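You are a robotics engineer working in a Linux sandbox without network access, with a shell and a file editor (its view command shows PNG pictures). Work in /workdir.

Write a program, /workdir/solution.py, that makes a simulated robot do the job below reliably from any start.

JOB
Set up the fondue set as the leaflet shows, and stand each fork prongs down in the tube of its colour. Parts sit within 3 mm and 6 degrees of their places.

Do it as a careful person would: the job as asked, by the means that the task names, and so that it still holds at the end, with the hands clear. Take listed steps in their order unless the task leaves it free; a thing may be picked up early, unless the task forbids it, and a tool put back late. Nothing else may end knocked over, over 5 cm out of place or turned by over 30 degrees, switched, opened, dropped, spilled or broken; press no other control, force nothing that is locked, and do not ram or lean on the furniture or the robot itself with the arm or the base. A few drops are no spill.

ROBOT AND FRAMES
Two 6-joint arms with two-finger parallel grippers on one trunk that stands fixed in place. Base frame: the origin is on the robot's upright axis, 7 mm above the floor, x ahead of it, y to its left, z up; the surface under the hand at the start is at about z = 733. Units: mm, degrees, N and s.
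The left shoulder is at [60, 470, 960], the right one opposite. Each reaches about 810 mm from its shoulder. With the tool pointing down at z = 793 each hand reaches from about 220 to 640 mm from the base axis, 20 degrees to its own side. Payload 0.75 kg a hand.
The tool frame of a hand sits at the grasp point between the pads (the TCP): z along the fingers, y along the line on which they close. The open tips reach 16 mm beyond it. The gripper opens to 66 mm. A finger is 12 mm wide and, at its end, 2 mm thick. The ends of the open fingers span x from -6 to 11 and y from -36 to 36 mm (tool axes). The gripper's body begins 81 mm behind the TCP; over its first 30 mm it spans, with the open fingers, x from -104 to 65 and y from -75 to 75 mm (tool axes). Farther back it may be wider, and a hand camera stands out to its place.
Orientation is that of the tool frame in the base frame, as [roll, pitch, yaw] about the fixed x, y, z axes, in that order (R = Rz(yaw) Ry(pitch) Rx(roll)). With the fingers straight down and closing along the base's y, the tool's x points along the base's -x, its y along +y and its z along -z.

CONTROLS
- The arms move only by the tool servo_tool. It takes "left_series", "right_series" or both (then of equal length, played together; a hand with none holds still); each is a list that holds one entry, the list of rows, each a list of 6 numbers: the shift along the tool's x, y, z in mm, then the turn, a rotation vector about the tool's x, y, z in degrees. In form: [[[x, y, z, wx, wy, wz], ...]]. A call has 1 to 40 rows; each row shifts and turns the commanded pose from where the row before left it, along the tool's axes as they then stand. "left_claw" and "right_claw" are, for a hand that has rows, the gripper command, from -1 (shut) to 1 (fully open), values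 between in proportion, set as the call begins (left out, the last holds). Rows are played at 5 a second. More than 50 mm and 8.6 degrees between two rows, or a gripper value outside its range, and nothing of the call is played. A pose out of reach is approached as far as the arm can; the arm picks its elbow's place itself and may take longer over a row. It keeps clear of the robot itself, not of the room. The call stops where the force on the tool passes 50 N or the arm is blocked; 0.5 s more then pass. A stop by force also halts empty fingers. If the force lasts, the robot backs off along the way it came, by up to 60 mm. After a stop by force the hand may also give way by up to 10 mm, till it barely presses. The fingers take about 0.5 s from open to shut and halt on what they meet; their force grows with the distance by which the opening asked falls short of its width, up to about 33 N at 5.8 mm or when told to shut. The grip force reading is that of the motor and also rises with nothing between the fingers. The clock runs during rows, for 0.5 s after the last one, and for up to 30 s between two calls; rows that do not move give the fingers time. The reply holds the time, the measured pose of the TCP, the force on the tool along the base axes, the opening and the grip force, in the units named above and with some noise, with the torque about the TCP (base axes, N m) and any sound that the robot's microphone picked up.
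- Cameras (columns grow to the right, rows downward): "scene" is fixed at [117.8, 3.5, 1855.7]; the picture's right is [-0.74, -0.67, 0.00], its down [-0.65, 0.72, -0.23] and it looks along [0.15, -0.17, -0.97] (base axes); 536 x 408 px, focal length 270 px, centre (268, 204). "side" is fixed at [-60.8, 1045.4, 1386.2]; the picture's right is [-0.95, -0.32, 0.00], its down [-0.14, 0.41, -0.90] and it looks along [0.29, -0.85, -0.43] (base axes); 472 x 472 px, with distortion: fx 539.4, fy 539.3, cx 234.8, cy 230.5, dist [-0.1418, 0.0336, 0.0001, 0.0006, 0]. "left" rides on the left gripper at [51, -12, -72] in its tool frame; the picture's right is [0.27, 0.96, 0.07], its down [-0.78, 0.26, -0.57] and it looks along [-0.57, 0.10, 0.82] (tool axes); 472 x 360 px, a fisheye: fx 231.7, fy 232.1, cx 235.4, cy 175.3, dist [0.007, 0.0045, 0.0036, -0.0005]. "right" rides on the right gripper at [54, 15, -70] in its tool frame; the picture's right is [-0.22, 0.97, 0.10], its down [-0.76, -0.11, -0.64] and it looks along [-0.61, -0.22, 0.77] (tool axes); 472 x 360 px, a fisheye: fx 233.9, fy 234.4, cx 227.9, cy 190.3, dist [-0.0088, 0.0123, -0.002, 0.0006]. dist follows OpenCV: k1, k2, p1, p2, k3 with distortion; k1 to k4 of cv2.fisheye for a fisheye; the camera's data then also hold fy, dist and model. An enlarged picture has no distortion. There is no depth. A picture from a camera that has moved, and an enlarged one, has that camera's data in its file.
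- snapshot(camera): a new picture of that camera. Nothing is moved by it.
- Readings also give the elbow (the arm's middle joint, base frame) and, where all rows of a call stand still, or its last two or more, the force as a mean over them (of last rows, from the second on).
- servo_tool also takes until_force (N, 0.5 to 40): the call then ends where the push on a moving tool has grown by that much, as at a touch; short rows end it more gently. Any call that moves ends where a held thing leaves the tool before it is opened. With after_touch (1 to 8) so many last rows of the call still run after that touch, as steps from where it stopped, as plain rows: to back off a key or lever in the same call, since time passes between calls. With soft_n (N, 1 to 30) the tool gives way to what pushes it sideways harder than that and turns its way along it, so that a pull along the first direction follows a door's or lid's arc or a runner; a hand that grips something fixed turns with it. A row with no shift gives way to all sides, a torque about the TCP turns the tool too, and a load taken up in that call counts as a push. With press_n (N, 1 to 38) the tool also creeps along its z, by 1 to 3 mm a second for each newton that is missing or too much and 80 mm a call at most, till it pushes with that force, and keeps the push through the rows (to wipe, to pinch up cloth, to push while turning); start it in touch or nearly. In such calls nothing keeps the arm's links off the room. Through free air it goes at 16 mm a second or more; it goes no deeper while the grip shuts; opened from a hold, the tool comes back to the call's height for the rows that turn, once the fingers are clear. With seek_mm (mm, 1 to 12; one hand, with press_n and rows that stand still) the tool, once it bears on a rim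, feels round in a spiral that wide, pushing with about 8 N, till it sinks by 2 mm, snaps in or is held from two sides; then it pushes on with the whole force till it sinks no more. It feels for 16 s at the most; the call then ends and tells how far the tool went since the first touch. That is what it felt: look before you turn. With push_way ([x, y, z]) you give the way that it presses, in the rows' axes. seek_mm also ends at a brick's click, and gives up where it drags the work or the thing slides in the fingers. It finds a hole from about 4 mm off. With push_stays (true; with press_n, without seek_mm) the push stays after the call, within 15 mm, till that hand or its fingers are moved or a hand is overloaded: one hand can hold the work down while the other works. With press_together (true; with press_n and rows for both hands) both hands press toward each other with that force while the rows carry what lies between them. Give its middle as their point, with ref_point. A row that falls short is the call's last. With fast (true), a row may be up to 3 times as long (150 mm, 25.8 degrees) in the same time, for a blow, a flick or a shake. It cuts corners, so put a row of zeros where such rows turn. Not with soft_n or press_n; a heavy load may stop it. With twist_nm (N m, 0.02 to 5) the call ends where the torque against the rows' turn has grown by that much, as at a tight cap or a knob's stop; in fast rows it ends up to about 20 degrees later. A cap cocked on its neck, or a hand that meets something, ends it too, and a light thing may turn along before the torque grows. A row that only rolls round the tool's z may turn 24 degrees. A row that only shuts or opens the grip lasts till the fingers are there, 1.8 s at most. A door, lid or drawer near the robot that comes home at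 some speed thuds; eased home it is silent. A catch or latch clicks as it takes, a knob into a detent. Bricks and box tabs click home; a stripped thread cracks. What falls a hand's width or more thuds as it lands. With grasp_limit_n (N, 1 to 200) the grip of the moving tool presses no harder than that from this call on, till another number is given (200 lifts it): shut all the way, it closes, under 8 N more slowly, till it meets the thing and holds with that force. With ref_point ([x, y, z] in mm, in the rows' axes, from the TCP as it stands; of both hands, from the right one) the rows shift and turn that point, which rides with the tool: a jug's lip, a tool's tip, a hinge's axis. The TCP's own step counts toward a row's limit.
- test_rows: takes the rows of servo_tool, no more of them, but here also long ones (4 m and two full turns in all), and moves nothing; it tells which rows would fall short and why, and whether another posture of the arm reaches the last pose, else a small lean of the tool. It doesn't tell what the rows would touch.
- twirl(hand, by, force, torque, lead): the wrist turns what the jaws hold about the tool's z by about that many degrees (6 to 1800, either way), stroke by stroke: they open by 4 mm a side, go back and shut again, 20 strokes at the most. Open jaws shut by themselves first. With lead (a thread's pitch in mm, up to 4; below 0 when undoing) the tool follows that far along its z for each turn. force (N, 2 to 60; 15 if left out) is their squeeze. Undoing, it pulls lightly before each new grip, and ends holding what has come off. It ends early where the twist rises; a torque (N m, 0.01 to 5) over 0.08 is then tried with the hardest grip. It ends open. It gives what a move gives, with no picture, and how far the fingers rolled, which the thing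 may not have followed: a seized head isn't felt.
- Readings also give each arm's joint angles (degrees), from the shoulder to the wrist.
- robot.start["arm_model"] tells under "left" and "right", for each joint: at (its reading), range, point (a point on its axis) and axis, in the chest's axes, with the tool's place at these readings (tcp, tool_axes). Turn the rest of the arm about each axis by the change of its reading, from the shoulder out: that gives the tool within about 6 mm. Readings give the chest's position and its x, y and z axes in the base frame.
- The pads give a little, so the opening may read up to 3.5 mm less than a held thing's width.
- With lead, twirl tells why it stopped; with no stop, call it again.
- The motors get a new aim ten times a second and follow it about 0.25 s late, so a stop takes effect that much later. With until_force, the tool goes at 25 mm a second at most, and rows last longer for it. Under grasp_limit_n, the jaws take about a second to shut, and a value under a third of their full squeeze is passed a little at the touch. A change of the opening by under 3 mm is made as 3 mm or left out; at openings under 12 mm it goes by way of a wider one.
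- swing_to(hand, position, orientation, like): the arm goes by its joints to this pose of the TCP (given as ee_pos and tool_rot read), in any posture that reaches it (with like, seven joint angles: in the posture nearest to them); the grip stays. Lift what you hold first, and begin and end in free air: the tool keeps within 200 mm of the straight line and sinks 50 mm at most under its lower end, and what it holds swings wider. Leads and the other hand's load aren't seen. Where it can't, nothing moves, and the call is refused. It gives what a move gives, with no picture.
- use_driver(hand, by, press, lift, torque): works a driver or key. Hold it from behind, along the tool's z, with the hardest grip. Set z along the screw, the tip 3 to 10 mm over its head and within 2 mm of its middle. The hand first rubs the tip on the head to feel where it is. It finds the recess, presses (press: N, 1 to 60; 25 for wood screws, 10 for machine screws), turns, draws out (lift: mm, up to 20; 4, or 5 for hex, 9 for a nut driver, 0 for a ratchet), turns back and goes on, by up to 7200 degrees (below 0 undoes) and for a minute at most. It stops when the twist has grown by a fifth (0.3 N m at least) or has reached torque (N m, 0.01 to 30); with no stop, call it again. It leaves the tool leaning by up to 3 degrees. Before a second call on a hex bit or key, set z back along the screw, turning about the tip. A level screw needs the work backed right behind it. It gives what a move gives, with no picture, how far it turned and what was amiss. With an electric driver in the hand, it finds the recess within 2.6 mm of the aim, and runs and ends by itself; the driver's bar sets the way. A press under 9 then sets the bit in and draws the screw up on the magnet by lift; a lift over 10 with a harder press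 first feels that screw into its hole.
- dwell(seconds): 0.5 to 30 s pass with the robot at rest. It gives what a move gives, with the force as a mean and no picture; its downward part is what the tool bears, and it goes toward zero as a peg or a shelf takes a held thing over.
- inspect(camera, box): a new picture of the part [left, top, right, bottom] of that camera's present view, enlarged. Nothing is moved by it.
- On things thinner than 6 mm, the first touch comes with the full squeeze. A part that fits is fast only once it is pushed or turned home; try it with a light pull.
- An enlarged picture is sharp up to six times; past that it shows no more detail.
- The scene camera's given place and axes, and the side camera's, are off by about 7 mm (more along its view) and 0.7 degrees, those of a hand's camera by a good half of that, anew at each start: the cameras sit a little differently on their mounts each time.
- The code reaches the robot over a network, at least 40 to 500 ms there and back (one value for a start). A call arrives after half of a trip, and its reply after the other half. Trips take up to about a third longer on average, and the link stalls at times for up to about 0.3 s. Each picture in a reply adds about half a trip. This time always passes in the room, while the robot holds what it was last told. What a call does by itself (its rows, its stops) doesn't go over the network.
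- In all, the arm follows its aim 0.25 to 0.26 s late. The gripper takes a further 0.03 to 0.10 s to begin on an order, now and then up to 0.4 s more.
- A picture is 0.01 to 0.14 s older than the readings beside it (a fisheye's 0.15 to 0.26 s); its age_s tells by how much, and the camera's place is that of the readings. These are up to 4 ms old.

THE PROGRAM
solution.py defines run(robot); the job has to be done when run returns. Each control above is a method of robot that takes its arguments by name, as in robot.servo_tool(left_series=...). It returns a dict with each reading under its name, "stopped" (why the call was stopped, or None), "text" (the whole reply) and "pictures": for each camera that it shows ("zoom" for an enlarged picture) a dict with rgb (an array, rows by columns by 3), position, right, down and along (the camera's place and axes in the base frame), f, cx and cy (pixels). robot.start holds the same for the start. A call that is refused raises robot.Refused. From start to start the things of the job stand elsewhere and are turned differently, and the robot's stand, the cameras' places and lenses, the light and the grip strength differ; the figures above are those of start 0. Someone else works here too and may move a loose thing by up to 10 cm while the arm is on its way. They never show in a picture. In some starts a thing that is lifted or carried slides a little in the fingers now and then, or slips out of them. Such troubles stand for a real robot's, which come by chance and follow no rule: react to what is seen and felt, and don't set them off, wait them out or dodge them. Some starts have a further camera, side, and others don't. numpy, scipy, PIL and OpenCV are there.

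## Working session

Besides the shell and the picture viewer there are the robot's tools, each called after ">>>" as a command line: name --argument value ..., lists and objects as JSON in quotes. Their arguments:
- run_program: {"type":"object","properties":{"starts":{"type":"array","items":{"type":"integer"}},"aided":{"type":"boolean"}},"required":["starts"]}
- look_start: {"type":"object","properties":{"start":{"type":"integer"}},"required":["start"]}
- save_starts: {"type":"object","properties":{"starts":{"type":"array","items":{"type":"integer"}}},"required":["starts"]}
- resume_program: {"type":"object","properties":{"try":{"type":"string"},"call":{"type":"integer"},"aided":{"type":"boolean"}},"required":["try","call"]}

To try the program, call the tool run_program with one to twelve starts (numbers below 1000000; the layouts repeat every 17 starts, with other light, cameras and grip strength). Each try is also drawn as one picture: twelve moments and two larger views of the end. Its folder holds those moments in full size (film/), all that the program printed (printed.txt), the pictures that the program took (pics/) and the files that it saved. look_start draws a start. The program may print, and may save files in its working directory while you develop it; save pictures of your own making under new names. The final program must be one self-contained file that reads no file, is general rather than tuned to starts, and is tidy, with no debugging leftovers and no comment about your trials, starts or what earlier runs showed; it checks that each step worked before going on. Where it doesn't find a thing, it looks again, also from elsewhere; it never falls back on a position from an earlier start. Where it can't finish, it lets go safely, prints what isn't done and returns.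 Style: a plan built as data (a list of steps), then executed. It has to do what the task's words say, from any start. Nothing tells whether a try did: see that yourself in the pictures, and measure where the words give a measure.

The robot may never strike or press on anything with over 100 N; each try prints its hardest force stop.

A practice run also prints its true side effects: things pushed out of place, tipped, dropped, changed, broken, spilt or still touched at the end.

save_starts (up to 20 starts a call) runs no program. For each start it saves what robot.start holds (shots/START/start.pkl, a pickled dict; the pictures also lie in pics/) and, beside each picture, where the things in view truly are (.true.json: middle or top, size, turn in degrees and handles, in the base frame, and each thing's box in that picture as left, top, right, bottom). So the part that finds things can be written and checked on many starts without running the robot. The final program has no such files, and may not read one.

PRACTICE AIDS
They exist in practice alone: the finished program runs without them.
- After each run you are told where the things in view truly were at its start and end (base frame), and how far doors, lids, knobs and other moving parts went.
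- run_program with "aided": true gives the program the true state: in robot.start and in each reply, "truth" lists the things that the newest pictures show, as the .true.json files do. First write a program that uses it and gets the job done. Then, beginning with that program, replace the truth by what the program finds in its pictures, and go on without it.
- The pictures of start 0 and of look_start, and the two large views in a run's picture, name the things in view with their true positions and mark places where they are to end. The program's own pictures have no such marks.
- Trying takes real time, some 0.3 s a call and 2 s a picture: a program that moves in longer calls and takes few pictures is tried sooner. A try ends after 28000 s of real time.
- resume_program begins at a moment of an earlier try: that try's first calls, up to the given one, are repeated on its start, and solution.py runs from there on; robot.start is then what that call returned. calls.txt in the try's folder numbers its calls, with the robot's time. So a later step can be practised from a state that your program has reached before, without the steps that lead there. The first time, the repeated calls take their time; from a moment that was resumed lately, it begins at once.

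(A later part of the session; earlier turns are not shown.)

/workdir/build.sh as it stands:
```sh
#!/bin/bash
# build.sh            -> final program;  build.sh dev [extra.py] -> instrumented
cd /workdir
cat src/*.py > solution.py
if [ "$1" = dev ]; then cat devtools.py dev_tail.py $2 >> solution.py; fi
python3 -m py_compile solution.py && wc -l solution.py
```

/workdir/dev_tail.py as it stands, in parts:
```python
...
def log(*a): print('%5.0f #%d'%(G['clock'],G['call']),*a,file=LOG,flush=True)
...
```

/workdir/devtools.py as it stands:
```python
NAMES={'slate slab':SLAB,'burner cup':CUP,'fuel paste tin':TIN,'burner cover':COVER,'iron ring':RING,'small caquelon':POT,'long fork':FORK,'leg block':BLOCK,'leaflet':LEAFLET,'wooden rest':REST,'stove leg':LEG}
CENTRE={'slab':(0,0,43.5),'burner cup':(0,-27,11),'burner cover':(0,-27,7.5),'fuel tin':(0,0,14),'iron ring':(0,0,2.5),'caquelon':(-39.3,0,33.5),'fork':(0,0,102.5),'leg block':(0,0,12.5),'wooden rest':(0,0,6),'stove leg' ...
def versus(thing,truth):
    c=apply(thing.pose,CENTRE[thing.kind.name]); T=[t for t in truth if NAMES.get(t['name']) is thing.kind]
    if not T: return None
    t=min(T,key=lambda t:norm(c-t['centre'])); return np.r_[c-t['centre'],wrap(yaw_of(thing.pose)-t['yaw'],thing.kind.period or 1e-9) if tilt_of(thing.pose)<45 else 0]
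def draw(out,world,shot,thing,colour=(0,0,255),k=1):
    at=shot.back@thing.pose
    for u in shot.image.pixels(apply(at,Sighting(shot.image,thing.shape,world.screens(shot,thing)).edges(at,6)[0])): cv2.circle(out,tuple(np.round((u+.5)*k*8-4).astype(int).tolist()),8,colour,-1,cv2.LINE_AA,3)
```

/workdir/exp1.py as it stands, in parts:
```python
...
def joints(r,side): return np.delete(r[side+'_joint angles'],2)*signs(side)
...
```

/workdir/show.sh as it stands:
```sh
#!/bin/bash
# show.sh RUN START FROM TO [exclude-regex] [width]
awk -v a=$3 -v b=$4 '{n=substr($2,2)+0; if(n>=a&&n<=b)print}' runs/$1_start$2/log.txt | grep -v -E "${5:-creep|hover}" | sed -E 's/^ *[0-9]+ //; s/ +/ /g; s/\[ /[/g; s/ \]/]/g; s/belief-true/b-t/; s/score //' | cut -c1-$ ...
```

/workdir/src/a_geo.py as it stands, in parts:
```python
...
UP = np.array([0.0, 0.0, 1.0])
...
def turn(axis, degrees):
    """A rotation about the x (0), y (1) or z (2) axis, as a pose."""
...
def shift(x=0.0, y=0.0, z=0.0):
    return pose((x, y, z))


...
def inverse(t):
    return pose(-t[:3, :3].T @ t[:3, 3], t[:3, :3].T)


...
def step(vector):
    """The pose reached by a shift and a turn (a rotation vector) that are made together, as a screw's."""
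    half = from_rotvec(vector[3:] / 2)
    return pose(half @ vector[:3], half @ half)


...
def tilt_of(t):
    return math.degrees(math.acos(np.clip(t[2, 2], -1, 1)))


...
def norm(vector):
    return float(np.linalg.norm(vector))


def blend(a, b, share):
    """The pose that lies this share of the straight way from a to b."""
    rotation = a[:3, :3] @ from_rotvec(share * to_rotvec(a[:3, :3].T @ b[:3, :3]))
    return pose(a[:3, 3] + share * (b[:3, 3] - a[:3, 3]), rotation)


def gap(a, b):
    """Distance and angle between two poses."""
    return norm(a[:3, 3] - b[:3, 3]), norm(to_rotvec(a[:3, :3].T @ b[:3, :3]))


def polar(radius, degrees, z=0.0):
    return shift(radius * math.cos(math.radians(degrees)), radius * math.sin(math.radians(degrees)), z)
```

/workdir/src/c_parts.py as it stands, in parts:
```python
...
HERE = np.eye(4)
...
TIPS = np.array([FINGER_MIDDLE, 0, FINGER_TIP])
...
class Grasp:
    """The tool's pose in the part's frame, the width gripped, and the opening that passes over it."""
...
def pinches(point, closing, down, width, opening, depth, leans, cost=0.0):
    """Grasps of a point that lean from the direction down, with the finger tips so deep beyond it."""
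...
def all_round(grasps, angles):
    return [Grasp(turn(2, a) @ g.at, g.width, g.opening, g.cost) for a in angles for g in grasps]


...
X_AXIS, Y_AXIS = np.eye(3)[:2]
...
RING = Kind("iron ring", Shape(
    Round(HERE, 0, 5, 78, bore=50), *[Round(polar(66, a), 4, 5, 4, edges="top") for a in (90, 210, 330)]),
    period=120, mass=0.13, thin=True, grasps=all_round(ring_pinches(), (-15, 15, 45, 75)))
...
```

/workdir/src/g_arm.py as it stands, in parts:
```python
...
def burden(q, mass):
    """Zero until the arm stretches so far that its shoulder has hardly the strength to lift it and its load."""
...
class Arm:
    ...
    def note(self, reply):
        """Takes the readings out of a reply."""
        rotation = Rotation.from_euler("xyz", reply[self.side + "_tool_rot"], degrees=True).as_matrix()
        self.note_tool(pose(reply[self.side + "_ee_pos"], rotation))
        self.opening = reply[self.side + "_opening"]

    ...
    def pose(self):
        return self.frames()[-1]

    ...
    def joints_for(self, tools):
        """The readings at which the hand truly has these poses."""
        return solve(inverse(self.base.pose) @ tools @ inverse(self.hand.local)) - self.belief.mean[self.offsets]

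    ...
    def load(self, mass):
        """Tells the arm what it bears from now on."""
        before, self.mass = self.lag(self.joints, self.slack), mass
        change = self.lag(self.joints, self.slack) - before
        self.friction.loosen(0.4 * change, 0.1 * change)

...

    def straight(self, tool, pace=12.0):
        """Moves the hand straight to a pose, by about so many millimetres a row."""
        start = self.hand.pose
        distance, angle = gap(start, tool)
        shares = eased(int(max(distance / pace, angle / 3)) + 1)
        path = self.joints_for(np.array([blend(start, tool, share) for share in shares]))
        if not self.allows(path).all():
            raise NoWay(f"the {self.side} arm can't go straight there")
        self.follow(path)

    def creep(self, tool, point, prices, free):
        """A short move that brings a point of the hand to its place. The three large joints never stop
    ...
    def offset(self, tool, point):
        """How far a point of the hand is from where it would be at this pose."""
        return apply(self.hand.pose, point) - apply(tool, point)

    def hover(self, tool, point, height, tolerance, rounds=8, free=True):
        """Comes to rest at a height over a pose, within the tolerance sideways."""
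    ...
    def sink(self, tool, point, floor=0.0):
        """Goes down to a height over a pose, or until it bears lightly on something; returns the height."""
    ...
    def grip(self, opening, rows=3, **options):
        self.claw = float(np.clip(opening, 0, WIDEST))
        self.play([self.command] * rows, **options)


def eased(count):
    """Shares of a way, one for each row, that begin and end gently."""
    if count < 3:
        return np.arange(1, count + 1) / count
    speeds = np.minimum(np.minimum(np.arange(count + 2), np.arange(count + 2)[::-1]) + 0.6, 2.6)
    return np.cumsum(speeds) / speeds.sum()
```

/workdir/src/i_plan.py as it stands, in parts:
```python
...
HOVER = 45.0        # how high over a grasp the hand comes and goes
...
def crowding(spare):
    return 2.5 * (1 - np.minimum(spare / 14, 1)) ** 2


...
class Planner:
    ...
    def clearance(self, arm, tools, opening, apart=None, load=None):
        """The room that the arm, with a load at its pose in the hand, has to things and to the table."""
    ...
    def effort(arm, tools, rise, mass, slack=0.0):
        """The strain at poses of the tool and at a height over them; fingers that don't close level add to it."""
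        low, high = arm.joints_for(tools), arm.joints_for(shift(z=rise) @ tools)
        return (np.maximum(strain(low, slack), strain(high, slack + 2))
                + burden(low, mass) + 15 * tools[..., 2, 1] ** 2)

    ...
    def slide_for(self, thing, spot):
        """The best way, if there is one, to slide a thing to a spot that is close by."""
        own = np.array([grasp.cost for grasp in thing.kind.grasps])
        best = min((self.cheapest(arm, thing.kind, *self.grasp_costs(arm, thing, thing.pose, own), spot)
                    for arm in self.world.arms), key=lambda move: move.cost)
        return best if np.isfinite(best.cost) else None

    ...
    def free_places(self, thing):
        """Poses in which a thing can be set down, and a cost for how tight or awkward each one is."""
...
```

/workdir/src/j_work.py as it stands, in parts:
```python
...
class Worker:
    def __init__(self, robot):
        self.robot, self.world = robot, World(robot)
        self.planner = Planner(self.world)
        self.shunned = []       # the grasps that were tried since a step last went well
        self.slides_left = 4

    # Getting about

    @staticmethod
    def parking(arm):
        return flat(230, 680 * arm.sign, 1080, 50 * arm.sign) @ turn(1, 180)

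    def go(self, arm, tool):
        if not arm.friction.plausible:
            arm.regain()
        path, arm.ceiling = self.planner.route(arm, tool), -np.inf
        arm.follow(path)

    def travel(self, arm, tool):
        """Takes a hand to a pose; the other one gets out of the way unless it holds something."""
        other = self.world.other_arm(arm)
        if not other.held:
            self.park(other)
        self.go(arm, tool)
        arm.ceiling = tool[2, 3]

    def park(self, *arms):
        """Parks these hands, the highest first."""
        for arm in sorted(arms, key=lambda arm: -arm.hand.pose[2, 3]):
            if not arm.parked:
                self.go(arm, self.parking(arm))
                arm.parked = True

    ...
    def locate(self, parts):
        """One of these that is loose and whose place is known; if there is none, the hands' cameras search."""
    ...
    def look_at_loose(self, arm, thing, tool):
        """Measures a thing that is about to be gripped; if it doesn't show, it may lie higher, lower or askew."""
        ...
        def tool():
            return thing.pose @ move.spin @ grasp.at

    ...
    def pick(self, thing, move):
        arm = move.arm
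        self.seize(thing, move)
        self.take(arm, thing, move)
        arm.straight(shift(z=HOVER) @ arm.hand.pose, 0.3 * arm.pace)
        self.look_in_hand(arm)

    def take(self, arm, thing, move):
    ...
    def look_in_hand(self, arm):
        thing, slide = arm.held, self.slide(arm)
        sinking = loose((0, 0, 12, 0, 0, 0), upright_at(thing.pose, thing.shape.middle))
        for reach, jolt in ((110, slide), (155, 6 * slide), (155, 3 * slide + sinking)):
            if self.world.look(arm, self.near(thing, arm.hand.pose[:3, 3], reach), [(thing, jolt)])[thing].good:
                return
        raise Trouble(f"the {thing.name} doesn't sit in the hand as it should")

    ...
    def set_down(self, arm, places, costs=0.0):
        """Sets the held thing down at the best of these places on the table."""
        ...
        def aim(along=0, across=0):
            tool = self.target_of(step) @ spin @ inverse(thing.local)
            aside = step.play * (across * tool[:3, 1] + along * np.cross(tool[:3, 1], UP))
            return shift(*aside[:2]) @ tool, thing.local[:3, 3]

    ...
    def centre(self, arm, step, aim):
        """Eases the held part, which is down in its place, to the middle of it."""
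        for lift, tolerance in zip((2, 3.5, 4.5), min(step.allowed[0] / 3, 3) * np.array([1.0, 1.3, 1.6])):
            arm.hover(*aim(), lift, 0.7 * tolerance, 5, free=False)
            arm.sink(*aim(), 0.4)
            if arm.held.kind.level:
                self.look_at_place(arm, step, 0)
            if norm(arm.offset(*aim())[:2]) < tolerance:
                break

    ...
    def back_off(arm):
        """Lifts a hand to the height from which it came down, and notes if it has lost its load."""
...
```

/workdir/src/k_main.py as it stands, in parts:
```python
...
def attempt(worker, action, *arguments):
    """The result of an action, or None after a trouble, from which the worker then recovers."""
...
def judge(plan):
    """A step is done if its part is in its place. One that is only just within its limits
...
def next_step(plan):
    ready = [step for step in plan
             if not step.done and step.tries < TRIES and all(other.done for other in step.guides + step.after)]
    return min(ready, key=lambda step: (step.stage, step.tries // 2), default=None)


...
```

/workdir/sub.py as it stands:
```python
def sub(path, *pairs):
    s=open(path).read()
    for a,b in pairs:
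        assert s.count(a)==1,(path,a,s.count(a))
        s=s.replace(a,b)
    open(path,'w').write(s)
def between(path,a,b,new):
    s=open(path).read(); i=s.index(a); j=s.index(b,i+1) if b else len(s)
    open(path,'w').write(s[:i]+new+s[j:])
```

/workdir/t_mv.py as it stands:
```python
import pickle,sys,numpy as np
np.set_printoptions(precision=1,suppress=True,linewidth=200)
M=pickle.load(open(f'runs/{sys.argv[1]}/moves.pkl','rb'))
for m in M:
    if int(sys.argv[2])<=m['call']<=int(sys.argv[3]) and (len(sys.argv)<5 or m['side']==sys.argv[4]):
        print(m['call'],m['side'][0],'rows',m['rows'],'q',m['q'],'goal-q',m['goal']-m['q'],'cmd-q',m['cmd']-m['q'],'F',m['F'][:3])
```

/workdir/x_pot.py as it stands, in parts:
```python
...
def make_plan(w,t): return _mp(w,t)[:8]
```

```bash
cd /workdir && ./show.sh 038 41 534 584 'pic' 150; python3 t_mv.py 038_start41 540 560 left; ./show.sh 036 41 491 515 'pic' 150;python3 t_mv.py 036_start41 500 510 left; ls runs/038_start41/s*.jpg | head -20
```

```text
#534 survey slab 0.68/2679, leaf 0.62/1670, caqu 0.63/1282, ring 0.78/1120, rest 0.64/670, bloc 0.67/527 MOVED 2.5 2.0, cove* 0.61/667, cup* 0.71/146,
#534 MOVE iron ring left cost 52.2 grasp 30 [415.9 -66.1 741.7] real 725
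#535 travel left err [-1. 0.8 1.1] q [-24 52 64 -39 46 -106] open 42.0
#538 iron ring tilt 0.1 true [-301. -69. 14.5] yaw -161 tilt 0 b-t [0.6 -3.4 -0.3]
#539 creep err [-3.1 1.6 -4.8] 0.8 sl 0+0--+ open 42.0
#540 creep err [1.2 0. -0.4] 0.9 sl 0+0--+ open 42.0
#540 hover 13 [1.2 0. 12.7]
#543 iron ring tilt 0.1 true [-301. -69. 14.5] yaw -161 tilt 0 b-t [0.5 -3.4 -0.3]
#544 creep err [1.9 -0.9 2.1] 0.4 sl 0+-++- open 42.0
#545 creep err [0.3 -0.6 1.6] 0.2 sl 000++- open 42.0
#546 creep err [0.6 0. 0.6] 0.2 sl 0+0+-- open 42.0
#546 hover 4 [0.6 0. 4.6]
#547 creep err [-0.4 0.1 -1.4] 0.3 sl 0+0--+ open 42.0
#547 sink [-0.4 0.1 -1.3]
#548 grip 0 -> 26.7 31.8
#549 STOPPED [-4.4, 2.9, -1.0] [24.3, 55.9, 0.0, 63.9, 39.4, 45.5, 104.6] 26.0
#549 REGAIN left [-0.1 0. -0. 0.1 0.2 -0.2 -0.1 0.2 0.2 0.1 0. 0.1]
#550 TROUBLE the left arm was stopped (stopped in row 11 (left hand): the force on the tool passed its limit at 50 N (the readings are from after the 
#551 straight err [-7.2 3.3 -35.9] 2.8 open 26.0
#551 REGAIN left [0. -1.6 0. 0. 0.1 -0.2 0. 0.6 0. 0. 0. 0.1]
#553 travel left err [1.8 -0.3 -0.4] q [-24 54 63 -40 46 -105] open 26.0
#556 iron ring tilt 0.6 true [-302.9 -69.6 48.5] yaw -159 tilt 1 b-t [1. -3.8 -0.7]
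#557 creep err [-1. 1.1 -1.3] 1.0 sl 0+0--+ open 26.0
#558 creep err [-2.5 1.1 -2.1] 0.9 sl 0+-++- open 26.0
#559 creep err [-1.5 0.4 -1.6] 0.7 sl 000--+ open 26.0
#560 creep err [1.4 0.6 -0.7] 1.1 sl 000--+ open 26.0
#560 hover 8 [1.4 0.6 7.3]
#561 creep err [-0.3 -0.4 0.2] 0.7 sl 0+0-0+ open 26.0
#562 creep err [-0.4 -1. 1.8] 0.7 sl 0+0--+ open 26.0
#563 creep err [1.4 -0.3 1.6] 1.2 sl 0+0+-+ open 26.0
#564 creep err [0.9 -1.3 4.] 1.1 sl 0+0-+0 open 26.0
#565 sink [1.4 -1.1 0.2]
#566 grip 38.0 -> 38.0 0.1
#567 straight err [0.9 0.1 3.6] 0.3 open 38.0
#570 iron ring tilt 0.1 true [-302.5 -67.4 14.5] yaw -160 tilt 0 b-t [0.6 -3.8 -0.8]
#584 survey slab 0.68/2678, leaf 0.61/1670, caqu 0.63/1282, ring 0.79/1120, rest 0.67/646 MOVED 4.7 0.9, bloc 0.67/527, cove* 0.61/667, cup* 0.72/146,
#584 MOVE iron ring left cost 41.6 grasp 8 [430.9 -66.1 741.8] real 778
540 l rows 2 q [ -24.3   55.5   64.2  -42.    42.2 -101.7] goal-q [-0.  -0.2  0.1  0.2  0.3 -0.4] cmd-q [-0.1 -0.3 -0.5 -0.3  0.1 -0.1] F [0.4 0.6 4.2]
544 l rows 5 q [ -24.3   56.8   62.7  -41.4   42.9 -102. ] goal-q [ 0.  -0.1  0.6 -0.2 -0.1 -0. ] cmd-q [-0.1 -0.3 -0.9 -0.2  0.1 -0.3] F [-21.2   9.3   5.1]
545 l rows 1 q [ -24.3   56.7   62.8  -41.3   43.2 -102.3] goal-q [ 0.   0.1 -0.2  0.5  0.2 -0.5] cmd-q [-0.1 -1.7 -0.5  0.4  0.4 -0.8] F [14.  -6.5 -5.7]
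546 l rows 1 q [ -24.3   56.8   62.9  -41.2   43.  -102.7] goal-q [-0.   0.1 -0.   0.1  0.1  0.1] cmd-q [-0.1 -0.2 -0.4  0.1  0.  -0.4] F [ 6.2 -2.3  4.2]
547 l rows 2 q [ -24.3   57.4   62.9  -41.7   42.7 -101.9] goal-q [ 0.  -0.1 -0.   0.   0.   0. ] cmd-q [-0.1 -0.3 -0.4 -0.4  0.   0.1] F [-8.7  2.6  5.1]
551 l rows 7 q [ -24.3   55.1   63.7  -36.7   48.7 -108. ] goal-q [ 0.  -3.6  0.4  0.   0.1 -0.6] cmd-q [ 0.  -7.3 -0.7 -0.2  0.2 -0.4] F [ 25.6 -11.2 -29. ]
553 l rows 5 q [ -24.1   54.1   62.6  -39.8   45.7 -104.8] goal-q [-0.2 -0.4  0.6  0.5 -0.2 -0.5] cmd-q [-0.1 -4.2 -0.6  0.  -0.5  0.3] F [ 14.7  -5.4 -14.1]
557 l rows 10 q [ -24.1   56.3   62.9  -40.8   43.8 -101.4] goal-q [-0.  -0.  -0.1 -0.3 -0.1  0.6] cmd-q [-0.  -1.  -0.4 -0.4 -0.5  1. ] F [-1.6  1.3  1.5]
558 l rows 2 q [ -24.1   57.    62.4  -40.5   44.4 -101.7] goal-q [ 0.   0.2 -0.8  0.1  0.2  0.3] cmd-q [ 0.  -0.7 -1.6 -0.   0.2  0.6] F [-23.7  10.5   2.1]
559 l rows 2 q [ -24.1   57.    62.3  -40.7   44.2 -101.2] goal-q [ 0.  -0.1  0.1 -0.6 -0.4  0.7] cmd-q [ 0.  -2.5 -0.5 -0.9 -0.9  1.4] F [-13.2   4.5  -4.4]
560 l rows 1 q [ -24.1   57.    62.2  -40.9   43.5 -100.9] goal-q [-0.   0.   0.  -0.2  0.3  0.2] cmd-q [-0.  -2.5 -0.6 -0.7 -0.3  1.2] F [-0.1  0.8 -4.8]
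#491 survey slab 0.68/2690, leaf 0.62/1664, caqu 0.63/1282, ring 0.78/1120, rest 0.65/670, bloc 0.65/527, cove* 0.54/668, cup* 0.71/138, tin* 0.00/0, 
#491 MOVE iron ring left cost 27.5 grasp 30 [430.3 -66.9 741.7] real 718
#492 travel left err [-2. -1.1 0.1] q [-24 52 63 -38 47 -106] open 44.1
#495 iron ring tilt 0.0 true [-301. -69. 14.5] yaw -161 tilt 0 b-t [0.5 -3.3 -0.5]
#496 creep err [-0.4 -0.2 -0.7] 0.2 sl 0+0--+ open 44.1
#497 creep err [-2. 0.4 -3.4] 0.6 sl 0+0--+ open 44.1
#498 creep err [2.7 -0.4 3.6] 0.9 sl 0-0--+ open 44.1
#499 creep err [-0.8 0.1 -0.5] 0.4 sl 0+0++- open 44.1
#499 hover 13 [-0.8 0.1 12.5]
#502 iron ring tilt 0.1 true [-301. -69. 14.5] yaw -161 tilt 0 b-t [0.5 -3.4 -0.4]
#503 creep err [0.5 0.1 0.7] 0.4 sl 0+0--+ open 44.1
#503 hover 4 [0.5 0.1 4.7]
#504 creep err [-0.2 0.1 0.3] 0.3 sl 0+0--+ open 44.1
#504 sink [-0.2 0.1 0.5]
#505 grip 0 -> 26.0 32.4
#506 STOPPED [-3.5, 0.5, -0.8] [24.4, 55.5, 0.0, 64.0, 38.5, 45.2, 106.3] 26.0
#506 REGAIN left [-0.1 0.2 -0.2 0.1 -0.1 0.1 -0.1 0. 0.1 -0. 0.1 -0.]
#507 TROUBLE the left arm was stopped (stopped in row 12 (left hand): the arm was blocked; the commanded pose is now the measured one)
#508 straight err [-6.8 3.3 -32.3] 3.0 open 26.0
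#508 REGAIN left [0. -1.4 0.1 -0.1 0. 0.2 0. 0.6 -0. -0. 0. -0.1]
#510 travel left err [-1.4 0.6 -2.3] q [-53 46 81 -42 28 -112] open 26.0
#513 iron ring tilt 0.3 true [-55.5 -218.8 35.5] yaw -171 tilt 0 b-t [1.3 -1.6 -1.6]
#514 creep err [0.8 0.6 -0.5] 0.4 sl ++--0+ open 26.0
#515 creep err [-0.7 1.4 -1.4] 0.3 sl 0+0--+ open 26.0
#515 hover 8 [-0.7 1.4 6.6]
503 l rows 5 q [ -24.4   56.5   63.6  -41.6   42.3 -101.8] goal-q [-0.   0.   0.1 -0.1 -0.  -0.1] cmd-q [-0.1 -0.1 -0.4 -0.3 -0.4  0.1] F [-2.8  1.1  5.3]
504 l rows 2 q [ -24.4   57.    63.4  -41.8   42.2 -101.6] goal-q [ 0.  -0.   0.1 -0.3 -0.2  0.1] cmd-q [-0.  -0.1 -0.3 -0.5 -0.6  0.3] F [-5.2  2.8  5.4]
508 l rows 6 q [ -24.4   54.6   63.7  -35.7   48.3 -110.4] goal-q [ 0.  -3.2  0.3 -0.1  0.   0.3] cmd-q [ 0.  -6.9 -0.9 -0.3  0.1  0.5] F [ 22.1  -9.2 -27.5]
510 l rows 25 q [ -52.6   46.4   80.8  -41.8   28.  -112.3] goal-q [ 0.1 -0.1 -0.1 -0.1 -0.   0.4] cmd-q [-0.1 -0.9 -0.1 -0.3 -0.4  1.2] F [ 2.6 -2.8  0.9]
runs/038_start41/s007.jpg
runs/038_start41/s027.jpg
runs/038_start41/s045.jpg
runs/038_start41/s070.jpg
runs/038_start41/s085.jpg
runs/038_start41/s102.jpg
runs/038_start41/s115.jpg
runs/038_start41/s124.jpg
runs/038_start41/s132.jpg
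runs/038_start41/s141.jpg
runs/038_start41/s150.jpg
runs/038_start41/s158.jpg
runs/038_start41/s167.jpg
```

```bash
cd /workdir && for f in x_ring.py x_ring2.py x_tip.py x_drag.py t_ring.py; do echo "#### $f"; cat $f | cut -c1-260; done; python3 t_ring.py 038 | tail -40; grep -n -E "MOVE iron|TROUBLE" runs/038_start46/log.txt | cut -c1-150
```

```text
#### x_ring.py
def set_grasps(depth,leans):
    global FAR_LEANS
    FAR_LEANS=leans; RING.grasps=all_round(ring_pinches(depth,0.0),(-15,15,45,75)); RING.grips=np.array([g.at for g in RING.grasps])
def experiment(robot):
    k=Worker(robot); w=k.world
    for _ in range(3):
        if attempt(k,k.prepare): break
    def tr(arm):
        robot.snapshot(camera=arm.side); t=[t for t in G['truth'] if t['name']=='iron ring']
        return '%d/%d/%.1f'%(t[0]['centre'][2]-w.table.pose[2,3],t[0]['tilt'],arm.opening) if t else '?'
    def trial(depth,lean,force):
        set_grasps(depth,(-lean,lean)); m=k.planner.slide_for(k.locate([w.ring]),None)
        if not m: log('RES',depth,lean,force,'none'); return
        a=m.arm; a.grip(44,1,grasp_limit_n=force); k.seize(w.ring,m); p=a.hand.pose; out=[tr(a)]; F=G['reply'].get(a.side+'_grip_force')
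        try:
            for z in (6,14,24,40): a.straight(shift(z=z)@p,4); out.append(tr(a))
            a.note(robot.dwell(seconds=30)); out.append(tr(a)); a.straight(shift(z=2)@p,6)
        except Trouble: out.append('SLIP')
        log('RES',a.side,depth,lean,force,F,*out); a.grip(44); k.back_off(a); k.look_over()
    for t in ((7.5,38,200),(11,38,200),(7.5,14,200),(7.5,38,12),(5.5,27,200),(3.9,14,14),(3.9,14,200)): attempt(k,trial,*t)
#### x_ring2.py
def experiment(robot):
    k=Worker(robot); w=k.world; plan=make_plan(w,k.prepare())[:3]
    while st:=next_step(plan):
        st.tries+=1; attempt(k,k.install,st); attempt(k,k.look_over); judge(plan)
    a=w.arms[1]; r=w.ring; P=k.planner
    rng=np.random.default_rng(int(abs(robot.start['left_ee_pos'][0]*1000+robot.start['left_ee_pos'][1]*10)))
    RING.handed=False
    own=np.array([g.cost for g in RING.grasps]); picks={a:P.grasp_costs(a,r,r.pose,own)}
    pl,c=P.free_places(r); home=pl[np.argmin(c+np.linalg.norm(pl[:,:2,3]-[320,0],axis=1)/40)]
    m=P.cheapest(a,RING,picks[a][0]+P.effort(a,home@RING.turns[:,None]@RING.grips,HOVER,.13).min(0),picks[a][1])
    k.pick(r,m); k.set_down(a,home@RING.turns); k.park(a); a=w.arms[0]
    def cycle():
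        for _ in range(3000):
            ang=rng.uniform(0,360); lean=rng.choice([-40,-25,-12,0,0,12,25,40]); depth=rng.choice([2.7,4,5.5]); sg=rng.integers(2)
            g=all_round(pinches((64,0,2.5),X_AXIS,-UP,28,44,depth,(lean,)),(ang,))[sg]; t=(r.pose@g.at)[None]
            if k.planner.effort(a,t,HOVER,.13)[0]>4: continue
            ar,ov=k.planner.clearance(a,t,44,r)
            if ar[0]>2: break
        g.width=28.5
        log('G ang %.0f lean %d depth %.1f sg %d'%(ang,lean,depth,sg))
        k.pick(r,Move(0,a,g,HERE,None)); l0=r.local.copy()
        log('G1',a.opening,unstep(l0@g.at))
        p=a.hand.pose.copy()
        a.straight(shift(0,-60,10)@p,26); a.straight(p,26); k.look_in_hand(a)
        log('G2',a.opening,unstep(r.local@g.at))
        k.set_down(a,(home@turn(2,yaw_of(inverse(home)@r.pose)))[None])
    for i in range(14):
        if not r.located: break
        try: cycle()
        except Trouble:
            attempt(k,k.recover); attempt(k,k.look_over)
#### x_tip.py
def experiment(robot):
    robot.start['pictures']['left']=robot.snapshot(camera='left')['pictures']['left']
    robot.start['pictures']['right']=robot.snapshot(camera='right')['pictures']['right']
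    b=Belief(); arm=Arm(robot,b,'left'); g=FORK.grasps[3]; P=arm.hand.pose@inverse(g.at)
    log(inverse(g.at))
    for k,(z,h) in enumerate(((20,25),(20,40),(80,70))):
        px=arm.fisheye(apply(P,[[0,0,z]]))[0]; px=np.clip(px,h,np.array([472,360])-h)
        pic=robot.inspect(camera='left',box=[float(v) for v in (*(px-h),*(px+h))])['pictures']['zoom']
        cv2.imwrite('tip%d.png'%k,pic['rgb'][...,::-1]); log(px,pic['f'],pic['rgb'].shape)
#### x_drag.py
REACH=660
def experiment(robot):
    k=Worker(robot); w=k.world
    for _ in range(3):
        if attempt(k,k.prepare): break
    k.slides_left=2
    old=Arm.straight
    def st(arm,*a,**kw):
        old(arm,*a,**kw); log('F',G['reply'][arm.side+'_wrist_force'],[(t['centre'],t['yaw'],t['tilt']) for t in G['truth'] if t['name']=='slate slab'])
    Arm.straight=st
    log('slab',w.slab.pose[:3,3],yaw_of(w.slab.pose)); attempt(k,k.draw_in_slab); log('slab',w.slab.pose[:3,3],yaw_of(w.slab.pose))
#### t_ring.py
import glob,re,sys
L=(-56, -47, -38, -27, -14, 0, 14, 27, 38, 47, 56)
for f in sorted(glob.glob('runs/%s_start*/log.txt'%sys.argv[1])):
    out=[];cur=None
    for l in open(f):
        if 'MOVE' in l:
            cur=None
            if 'iron' in l:
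                g=int(re.search(r'grasp (\d+)',l)[1]); cur=dict(t='%s%s%d'%(l.split()[5][0],'DS'[g%44>=22],abs(L[g%11])),st=0,tilts=[]); out.append(cur)
        elif cur:
            if ' sink ' in l and cur['st']==0: cur['z']=float(l.split()[-1].strip('[]') or l.split()[-2])
            if 'grip 0 ->' in l: cur['st']=1; cur['F']=float(l.split()[-1])
            elif ' grip ' in l: cur['st']=2
            if cur['st']==1 and 'iron ring tilt' in l and not cur['tilts']: cur['tilts'].append(re.search(r'tilt (\S+)',l)[1])
            if 'left the tool' in l: cur['tilts'].append('SLIP')
    print(f[5:8],f[14:-8],'%.0fN'%max([c.get('F',0) for c in out]+[0]),' '.join('%s/%+.0f:%s'%(c['t'],c.get('z',9),','.join(c['tilts'])) for c in out))
038 20 34N lD14/-2:1.1 rD38/+0:7.8
038 27 33N lD38/-2:0.7 rS0/+2:0.6 rD38/-0:7.0
038 41 32N lS38/-1:0.6 lD38/-0:0.8 lD38/-0:1.3 lD38/-3:1.3 lD38/+0:2.2 lD38/-2:2.9
038 45 33N lD0/+1:0.4 rD38/+1:7.5
038 46 34N lD14/+1:3.5 rS0/+2:SLIP rS0/+1:SLIP rS27/+2:SLIP rS27/+1:SLIP lS0/+1:SLIP lS0/+1:SLIP
038 48 30N lD14/-0:1.2 rS0/+1:2.3 rD38/-0:6.7
038 49 25N lD38/-2:3.0
038 50 23N lD38/+1:1.9 rD27/+1:7.0
527:  587 #411 MOVE iron ring left cost 21.0 grasp 147 [390.7   3.4 740. ] real 576
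563:  644 #443 MOVE iron ring right cost 15.6 grasp 115 [ 449.3 -167.8  748.9] real 620
585:  674 #462 TROUBLE the right arm was stopped (stopped in row 9 (right hand): the held thing left the tool; the commanded pose is now the measured 
589:  686 #474 MOVE iron ring right cost 15.5 grasp 126 [ 449.6 -167.8  748.9] real 654
612:  723 #494 TROUBLE the right arm was stopped (stopped in row 10 (right hand): the held thing left the tool; the commanded pose is now the measured
617:  734 #506 MOVE iron ring right cost 16.0 grasp 29 final real 688
636:  771 #523 TROUBLE the right arm was stopped (stopped in row 10 (right hand): the held thing left the tool; the commanded pose is now the measured
641:  786 #536 MOVE iron ring right cost 17.5 grasp 84 final real 723
663:  824 #556 TROUBLE the right arm was stopped (stopped in row 11 (right hand): the held thing left the tool; the commanded pose is now the measured
668:  837 #569 MOVE iron ring left cost 16.1 grasp 38 [445.5  22.3 748.6] real 756
692:  874 #590 TROUBLE the left arm was stopped (stopped in row 8 (left hand): the held thing left the tool; the commanded pose is now the measured on
697:  885 #602 MOVE iron ring left cost 16.2 grasp 27 [445.6  22.3 748.6] real 794
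714:  915 #615 TROUBLE the left arm was stopped (stopped in row 11 (left hand): the held thing left the tool; the commanded pose is now the measured o
```

```bash
cd /workdir && cp -r src src_bak11 && python3 - <<'P'
from sub import sub
sub('src/g_arm.py',('''    def straight(self, tool, pace=12.0):
        """Moves the hand straight to a pose, by about so many millimetres a row."""
        start = self.hand.pose
        distance, angle = gap(start, tool)
        shares = eased(int(max(distance / pace, angle / 3)) + 1)
        path = self.joints_for(np.array([blend(start, tool, share) for share in shares]))
''','''    def straight(self, tool, pace=12.0, by_way_of=()):
        """Moves the hand in straight lines to a pose, by about so many millimetres a row."""
        corners, tools = [self.hand.pose, *by_way_of, tool], []
        for start, end in zip(corners, corners[1:]):
            distance, angle = gap(start, end)
            tools += [blend(start, end, share) for share in eased(int(max(distance / pace, angle / 3)) + 1)]
        path = self.joints_for(np.array(tools))
'''))
sub('src/i_plan.py',('''    @staticmethod
    def ways(arm, goal, shares):
''','''    def hoist(self, arm):
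        """The corners of the way on which a hand lifts what it has just gripped. If that is nearly
        too much for the shoulder, the hand is drawn in as soon as the load is off its support."""
        start, thing = arm.hand.pose, arm.held
        low = shift(z=12) @ start
        draws = np.array([shift(*polar(-distance, arm.joints[0] + angle)[:3, 3])
                          for distance in (15, 30, 40) for angle in (0, -25, 25, -50, 50)])
        spare = np.minimum(*[self.clearance(arm, (HERE + share * (draws - HERE)) @ low, arm.opening, thing, thing)[0]
                             for share in (0.5, 1)])
        costs = burden(arm.joints_for(draws @ low), arm.mass) + np.linalg.norm(draws[:, :3, 3], axis=1) / 25
        costs += np.where(spare > 4, crowding(spare), np.inf)
        if costs.min() > burden(arm.joints, arm.mass):
            return [shift(z=HOVER) @ start]
        draw = draws[costs.argmin()]
        return [low, draw @ low, draw @ shift(z=HOVER) @ start]

    @staticmethod
    def ways(arm, goal, shares):
'''))
sub('src/j_work.py',('''        arm.straight(shift(z=HOVER) @ arm.hand.pose, 0.3 * arm.pace)
        self.look_in_hand(arm)
''','''        *corners, top = self.planner.hoist(arm)
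        arm.straight(top, 0.3 * arm.pace, corners)
        self.look_in_hand(arm)
'''),
('''        """Eases the held part, which is down in its place, to the middle of it."""
        for lift, tolerance in zip((2, 3.5, 4.5), min(step.allowed[0] / 3, 3) * np.array([1.0, 1.3, 1.6])):
            arm.hover(*aim(), lift, 0.7 * tolerance, 5, free=False)
            arm.sink(*aim(), 0.4)
            if arm.held.kind.level:
''','''        """Eases the held part, which is down in its place, to the middle of it. A heavy one is slid there."""
        kind, lifts = arm.held.kind, (2, 3.5, 4.5)
        if kind.mass > 0.15:
            lifts = (0.8,) * 5
            arm.load(0.4 * kind.mass)
        for lift, tolerance in zip(lifts, min(step.allowed[0] / 3, 3) * np.linspace(1.0, 1.6, len(lifts))):
            arm.hover(*aim(), lift, 0.7 * tolerance, 5, free=False)
            arm.sink(*aim(), 0.4)
            if kind.level:
'''))
P
grep -n "def polar" -A4 src/a_geo.py; for r in 03{0,1,2,3,4,5,6,7}; do python3 t_ring.py $r 2>/dev/null | grep SLIP; done; grep -h RES runs/037*/log.txt | cut -c1-200; cat t_plan.py | cut -c1-220
```

```text
122:def polar(radius, degrees, z=0.0):
123-    return shift(radius * math.cos(math.radians(degrees)), radius * math.sin(math.radians(degrees)), z)
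030 5 33N lS14/+0:0.3 rS27/+2:SLIP rS27/+1:0.4
032 20 33N lS0/-0:2.4 rS38/+1:3.7,SLIP rS38/+2:2.7
032 33 31N lS27/-0:0.2 rS27/+2:SLIP rS27/+2:SLIP rS27/+2:0.8
034 22 33N lS14/-0:0.6 rS27/+2:SLIP rS27/+2:0.2
036 46 33N lS14/-1:SLIP lS27/-0:SLIP lS27/-0:SLIP lS38/-0:SLIP lS38/+0:SLIP lS38/+1:SLIP
036 50 23N lS27/-1:0.8 rS27/+2:SLIP rS27/+2:SLIP rS27/+2:SLIP rS38/+2:SLIP rS38/+2:SLIP rS38/+2:SLIP
  162 #84 RES left 7.5 38 200 None 14/0/26.0 14/0/26.0 18/3/26.0 30/3/26.0 48/2/26.0 48/2/26.0
  236 #120 RES left 11 38 200 None 14/0/26.0 15/1/26.0 21/5/26.0 32/5/26.0 48/5/26.0 47/7/26.0
  314 #160 RES left 7.5 14 200 None 14/0/26.0 15/1/26.0 19/4/26.0 28/5/26.0 45/5/26.0 45/5/26.0
  351 #189 RES left 7.5 38 12 None 14/0/26.0 14/0/27.3 SLIP
  397 #223 RES left 5.5 27 200 None 14/0/26.0 14/0/26.0 18/3/26.0 23/8/26.0 SLIP
  442 #255 RES left 3.9 14 14 None 14/0/26.5 14/0/26.0 17/4/26.3 SLIP
  482 #286 RES left 3.9 14 200 None 14/0/26.0 14/0/26.0 17/4/26.0 SLIP
  171 #87 RES left 7.5 38 200 None 14/0/27.2 15/1/27.2 20/4/27.1 26/10/27.2 35/16/26.1 35/16/26.1
  249 #125 RES left 11 38 200 None 14/0/27.9 16/1/27.8 23/12/27.6 28/17/27.5 38/25/27.4 39/25/27.4
  327 #163 RES left 7.5 14 200 None 14/0/26.1 16/1/26.0 25/1/26.0 35/1/26.0 51/1/26.0 51/2/26.0
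  376 #200 RES left 7.5 38 12 None 14/0/27.4 16/2/27.4 20/10/27.3 23/16/26.4 SLIP
  458 #237 RES left 5.5 27 200 None 14/0/26.0 15/0/26.0 21/2/26.0 34/2/26.0 53/1/26.0 53/2/26.0
  510 #272 RES left 3.9 14 14 None 14/0/26.0 16/2/26.1 20/5/26.3 SLIP
  593 #310 RES left 3.9 14 200 None 14/0/26.0 15/0/26.0 19/3/26.0 33/3/26.0 50/3/26.0 50/3/26.0
exec(open('dev.py').read())
import truth
def world_of(s):
    st=pickle.load(open(f'shots/{s}/start.pkl','rb'))
    class R: start=st
    w=World(R); T=truth.things(s); z=[t for t in T if t['name']=='slate slab'][0]['foot_top_z'][0]; w.table.nominal=shift(z=z); w.belief.covariance*=1e-3
    free={k.name:[t for t in w.things if t.kind is k] for k in NAMES.values()}
    for t in T:
        k=NAMES.get(t['name'])
        if not k or not free[k.name]: continue
        if k is FORK: P=flat(*t['centre'],t['yaw'])@turn(1,-90)
        else: P=flat(*t['centre'],t['yaw'])
        P=P@shift(*-np.array(CENTRE[k.name])); P[2,3]=z+(6 if k is FORK else 12 if k is RING else 5 if k is LEG else 0)
        free[k.name].pop().put(w.table,inverse(w.table.pose)@P,np.zeros((6,6)))
    for a in w.arms: a.joints=solve(inverse(a.shoulder)@flat(230,a.sign*680,1080,a.sign*50)@turn(1,180)); a.parked=True
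    return w
if __name__=='__main__':
  for s in map(int,sys.argv[1:]):
    w=world_of(s); P=Planner(w); P.mark_ground(); S=w.slab.pose; t0=time.time(); line=''
    for st in make_plan(w,dict(zip(COLOURS,TUBES))):
        out=[]; th=next(p for p in st.parts if not p.seated); th.seated=True; rise=st.depth+25
        if not th.located: line+=' ?'; continue
        for _ in range(3):
            try: m=P.move_for(th,S@st.place,rise)
            except Trouble as e: out.append('NONE'); break
            a=m.arm; q0=a.joints; t1=th.pose@m.spin@m.grasp.at; k=[g is m.grasp for g in th.kind.grasps].index(True); rows=''; target=S@st.place
            try:
                a.opening=a.claw=m.grasp.opening; r=P.route(a,shift(z=HOVER)@t1)
                o=w.other_arm(a)
                if o.held:
                    a.joints=a.joints_for(t1); a.held=th; th.put(a.hand,inverse(m.grasp.at),np.zeros((6,6))); o.held=None; o.joints=o.joints_for(shift(z=HOVER)@o.hand.pose); P.route(o,Worker.parking(o)); o.joints=o.joint
                a.joints=a.joints_for(shift(z=HOVER)@t1); a.held=th; a.opening=m.grasp.width; a.claw=0; th.put(a.hand,inverse(m.grasp.at),np.zeros((6,6)))
                target=m.spot if m.spot is not None and False else P.place_for(a,m.spot@th.kind.turns,25) if m.spot is not None else P.place_for(a,target@th.kind.turns,rise)
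                r2=P.route(a,shift(z=rise if m.spot is None else 25)@target@m.grasp.at)
            except Trouble as e: rows='NOROUTE'
            t=inverse(m.grasp.at)[:3,3]
            out.append('%s%.0f%s'%(a.side[0],m.cost,rows)+('(%.0f)'%(np.degrees(np.arctan2(t[2]-12,3-t[0])),) if th.kind is FORK and m.spot is None else ''))
            if th.kind.mass>.1: out[-1]+='[%.1f %.1f d%d]'%(burden(a.joints_for(t1),th.kind.mass),burden(a.joints_for(target@m.grasp.at),th.kind.mass),k%11)+("w" if th.kind is RING and k%44>=22 else "")+("P" if m.spot is
            if m.spot is not None and False: a.joints=a.joints_for(target@m.grasp.at); continue
            a.held=None; a.joints=q0; th.put(w.table,inverse(w.table.pose)@target,np.zeros((6,6)))
            if m.spot is None: break
        line+=' '+'>'.join(out)
    print(s,S[:2,3].round(),round(yaw_of(S)),line.replace(', ',','),'t%.0f'%(time.time()-t0),flush=True)
```

```bash
cd /workdir && cat > x_flat.py <<'P'
def experiment(robot):
    k=Worker(robot); w=k.world; P=k.planner; r=w.ring
    for _ in range(3):
        if attempt(k,k.prepare): break
    def tr(arm):
        robot.snapshot(camera=arm.side); t=[t for t in G['truth'] if t['name']=='iron ring']
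        return '%d/%d/%.1f'%(t[0]['centre'][2]-w.table.pose[2,3],t[0]['tilt'],arm.opening) if t else '?'
    own=np.array([g.cost for g in RING.grasps])
    pl,c=P.free_places(r); fl=np.array([tilt_of(p)<1 for p in pl]); pl,c=pl[fl],c[fl]
    def first():
        m=P.slide_for(r,None); a=m.arm
        cc=c+P.effort(a,pl[:,None]@RING.turns@m.grasp.at,HOVER,.13).min(1)
        k.pick(r,m); k.set_down(a,pl[np.argmin(cc)]@RING.turns); k.park(a); return 1
    for _ in range(3):
        if attempt(k,first): break
    def trial(lean,roll,press,mode):
        gs=[]
        for g in pinches((64,0,2.5),X_AXIS,-UP,28,42,3.9,(-lean,lean)):
            at=shift(64,0,0)@shift(z=14*abs(np.sin(np.radians(roll))))@turn(1,-roll)@shift(-64,0,0)@g.at
            gs.append(Grasp(turn(2,np.clip(12*g.at[1,2],-4,4))@at,28,36,0))
        RING.grasps=all_round(gs,(-15,15,45,75)); RING.grips=np.array([g.at for g in RING.grasps])
        cl=P.clearance
        P.clearance=lambda *a,**kw:(lambda x:(x[0],x[1]+5))(cl(*a,**kw))
        try: m=P.slide_for(k.locate([r]),None)
        finally: del P.clearance
        if not m: log('RES',lean,roll,press,mode,'none'); return
        a,g=m.arm,m.grasp; tool=lambda:r.pose@m.spin@g.at
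        a.claw=g.opening; k.travel(a,shift(z=HOVER)@tool()); k.look_at_loose(a,r,tool()); a.hover(tool(),TIPS,13,1.5); k.look_at_loose(a,r,tool()); a.hover(tool(),TIPS,5,1.2)
        h=a.sink(tool(),TIPS)
        if press: a.creep(shift(z=-press)@a.hand.pose,TIPS,(9,0,18),False)
        h2=a.offset(tool(),TIPS)[2]
        a.grip(0); h3=a.offset(tool(),TIPS)[2]; p=a.hand.pose; out=['h %.1f %.1f %.1f'%(h,h2,h3),tr(a)]
        far=p@inverse(g.at); far=far@turn(2,np.degrees(np.arctan2(g.at[1,3]+TIPS@g.at[1,:3],g.at[0,3]+TIPS@g.at[0,:3])))@shift(-78,0,0)
        try:
            if mode=='L':
                for z in (10,24,45): a.straight(shift(z=z)@p,4); out.append(tr(a))
                a.note(robot.dwell(seconds=20)); out.append(tr(a))
            else:
                for t in (4,8,12): q=far@turn(1,-t)@inverse(far)@p; a.straight(q,4); out.append(tr(a))
                a.straight(shift(*(30*far[:3,0]))@q,6); a.straight(q,6); out.append(tr(a))
                a.note(robot.dwell(seconds=20)); out.append(tr(a))
            a.straight(shift(z=3)@p,6)
        except Trouble: out.append('SLIP')
        log('RES',a.side,lean,roll,press,mode,*out); a.grip(44); k.back_off(a)
    for t in ((0,0,0,'T'),(0,0,6,'L'),(0,4,6,'L'),(0,-4,6,'L'),(0,0,14,'L'),(25,0,10,'L'),(25,0,0,'T'),(0,2,10,'L'),(0,-2,10,'L'),(45,0,10,'L'),(0,0,0,'L'),(0,0,25,'L')):
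        if attempt(k,lambda:trial(*t) or 1) is None: attempt(k,k.look_over)
P
./build.sh dev x_flat.py
```

```text
2567 solution.py
```

>>> run_program --starts '[46,50,33]' --aided true

```text
start 46: the program ran to its end; ended at 99 s after 60 calls; force stops 0; side effects: none; picture: runs/039_start46/film.png
truly, at the start (base frame, mm): slate slab middle [593.0, -117.0, 782.0], turned -89.0 degrees; burner cup middle [368.0, -137.0, 749.0], turned 144.0 degrees; fuel paste tin middle [352.0, -282.0, 752.0], turned 106.0 degrees; burner cover middle [357.0, 0.0, 746.0], turned -82.0 degrees; stove leg middle [389.0, -476.0, 788.0], turned -102.0 degrees; stove leg middle [363.0, -509.0, 788.0], turned -85.0 degrees; stove leg middle [336.0, -542.0, 788.0], turned -9.0 degrees; iron ring middle [547.0, 158.0, 753.0], turned 125.0 degrees; small caquelon middle [565.0, -406.0, 772.0], turned -179.0 degrees; long fork middle [360.0, 208.0, 744.0], turned -94.0 degrees; long fork middle [407.0, 202.0, 744.0], turned -89.0 degrees; long fork middle [325.0, 198.0, 744.0], turned -89.0 degrees; long fork middle [445.0, 208.0, 744.0], turned -93.0 degrees; wooden rest middle [547.0, 160.0, 744.0], turned -78.0 degrees; leg block middle [363.0, -509.0, 751.0], turned -128.0 degrees
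truly, at the end (base frame, mm): slate slab middle [593.0, -117.0, 782.0], turned -89.0 degrees; burner cup middle [368.0, -137.0, 749.0], turned 144.0 degrees; fuel paste tin middle [352.0, -282.0, 752.0], turned 106.0 degrees; burner cover middle [357.0, 0.0, 746.0], turned -82.0 degrees; stove leg middle [389.0, -476.0, 788.0], turned -102.0 degrees; stove leg middle [363.0, -509.0, 788.0], turned -85.0 degrees; stove leg middle [336.0, -542.0, 788.0], turned -9.0 degrees; iron ring middle [547.0, 158.0, 753.0], turned 125.0 degrees; small caquelon middle [565.0, -406.0, 772.0], turned -179.0 degrees; long fork middle [360.0, 208.0, 744.0], turned -94.0 degrees; long fork middle [407.0, 202.0, 744.0], turned -89.0 degrees; long fork middle [325.0, 198.0, 744.0], turned -89.0 degrees; long fork middle [445.0, 208.0, 744.0], turned -93.0 degrees; leg block middle [363.0, -509.0, 751.0], turned -128.0 degrees
],c[fl]
                                                                         ~~^^^^
IndexError: arrays used as indices must be of integer (or boolean) type

start 50: the program ran to its end; ended at 105 s after 62 calls; force stops 0; side effects: none; picture: runs/039_start50/film.png
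truly, at the start (base frame, mm): slate slab middle [549.0, -128.0, 781.0], turned -108.0 degrees; burner cup middle [362.0, -114.0, 749.0], turned -102.0 degrees; fuel paste tin middle [321.0, -301.0, 752.0], turned -157.0 degrees; burner cover middle [378.0, 32.0, 745.0], turned 105.0 degrees; stove leg middle [336.0, -377.0, 787.0], turned -7.0 degrees; stove leg middle [332.0, -419.0, 787.0], turned 129.0 degrees; stove leg middle [327.0, -461.0, 787.0], turned -21.0 degrees; iron ring middle [617.0, 174.0, 752.0], turned 95.0 degrees; small caquelon middle [554.0, -388.0, 771.0], turned -28.0 degrees; long fork middle [319.0, 203.0, 744.0], turned 83.0 degrees; long fork middle [350.0, 212.0, 744.0], turned -95.0 degrees; long fork middle [419.0, 212.0, 744.0], turned -85.0 degrees; long fork middle [471.0, 154.0, 744.0], turned 84.0 degrees; leg block middle [332.0, -419.0, 750.0], turned -96.0 degrees
truly, at the end (base frame, mm): slate slab middle [549.0, -128.0, 781.0], turned -108.0 degrees; burner cup middle [362.0, -114.0, 749.0], turned -102.0 degrees; fuel paste tin middle [321.0, -301.0, 752.0], turned -157.0 degrees; burner cover middle [378.0, 32.0, 745.0], turned 105.0 degrees; stove leg middle [336.0, -377.0, 787.0], turned -7.0 degrees; stove leg middle [332.0, -419.0, 787.0], turned 129.0 degrees; stove leg middle [327.0, -461.0, 787.0], turned -21.0 degrees; iron ring middle [617.0, 174.0, 752.0], turned 95.0 degrees; small caquelon middle [554.0, -388.0, 771.0], turned -28.0 degrees; long fork middle [319.0, 203.0, 744.0], turned 83.0 degrees; long fork middle [350.0, 212.0, 744.0], turned -95.0 degrees; long fork middle [419.0, 212.0, 744.0], turned -85.0 degrees; long fork middle [471.0, 154.0, 744.0], turned 84.0 degrees; leg block middle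 [332.0, -419.0, 750.0], turned -96.0 degrees
],c[fl]
                                                                         ~~^^^^
IndexError: arrays used as indices must be of integer (or boolean) type

start 33: the program ran to its end; ended at 101 s after 62 calls; force stops 0; side effects: none; picture: runs/039_start33/film.png
truly, at the start (base frame, mm): slate slab middle [549.0, -128.0, 781.0], turned -108.0 degrees; burner cup middle [362.0, -114.0, 749.0], turned -102.0 degrees; fuel paste tin middle [321.0, -301.0, 752.0], turned -157.0 degrees; burner cover middle [378.0, 32.0, 745.0], turned 105.0 degrees; stove leg middle [336.0, -377.0, 787.0], turned -7.0 degrees; stove leg middle [332.0, -419.0, 787.0], turned 129.0 degrees; stove leg middle [327.0, -461.0, 787.0], turned -21.0 degrees; iron ring middle [617.0, 174.0, 752.0], turned 95.0 degrees; small caquelon middle [554.0, -388.0, 771.0], turned -28.0 degrees; long fork middle [319.0, 203.0, 744.0], turned 83.0 degrees; long fork middle [350.0, 212.0, 744.0], turned -95.0 degrees; long fork middle [419.0, 212.0, 744.0], turned -85.0 degrees; long fork middle [471.0, 154.0, 744.0], turned 84.0 degrees; leg block middle [332.0, -419.0, 750.0], turned -96.0 degrees; wooden rest middle [620.0, 176.0, 744.0], turned -108.0 degrees
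truly, at the end (base frame, mm): slate slab middle [549.0, -128.0, 781.0], turned -108.0 degrees; burner cup middle [362.0, -114.0, 749.0], turned -102.0 degrees; fuel paste tin middle [321.0, -301.0, 752.0], turned -157.0 degrees; burner cover middle [378.0, 32.0, 745.0], turned 105.0 degrees; stove leg middle [336.0, -377.0, 787.0], turned -7.0 degrees; stove leg middle [332.0, -419.0, 787.0], turned 129.0 degrees; stove leg middle [327.0, -461.0, 787.0], turned -21.0 degrees; iron ring middle [617.0, 174.0, 752.0], turned 95.0 degrees; small caquelon middle [554.0, -388.0, 771.0], turned -28.0 degrees; long fork middle [319.0, 203.0, 744.0], turned 83.0 degrees; long fork middle [350.0, 212.0, 744.0], turned -95.0 degrees; long fork middle [419.0, 212.0, 744.0], turned -85.0 degrees; long fork middle [471.0, 154.0, 744.0], turned 84.0 degrees; leg block middle [332.0, -419.0, 750.0], turned -96.0 degrees
],c[fl]
                                                                         ~~^^^^
IndexError: arrays used as indices must be of integer (or boolean) type
```

```bash
cd /workdir && python3 - <<'P'
from sub import sub
sub('x_flat.py',('''    for _ in range(3):
        if attempt(k,k.prepare): break
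''','''    tubes=next(filter(None,(attempt(k,k.prepare) for _ in range(3)))); plan=make_plan(w,tubes)[:3]
    while st:=next_step(plan):
        st.tries+=1; attempt(k,k.install,st); attempt(k,k.look_over); judge(plan)
'''))
P
./build.sh dev x_flat.py
```

```text
2568 solution.py
```

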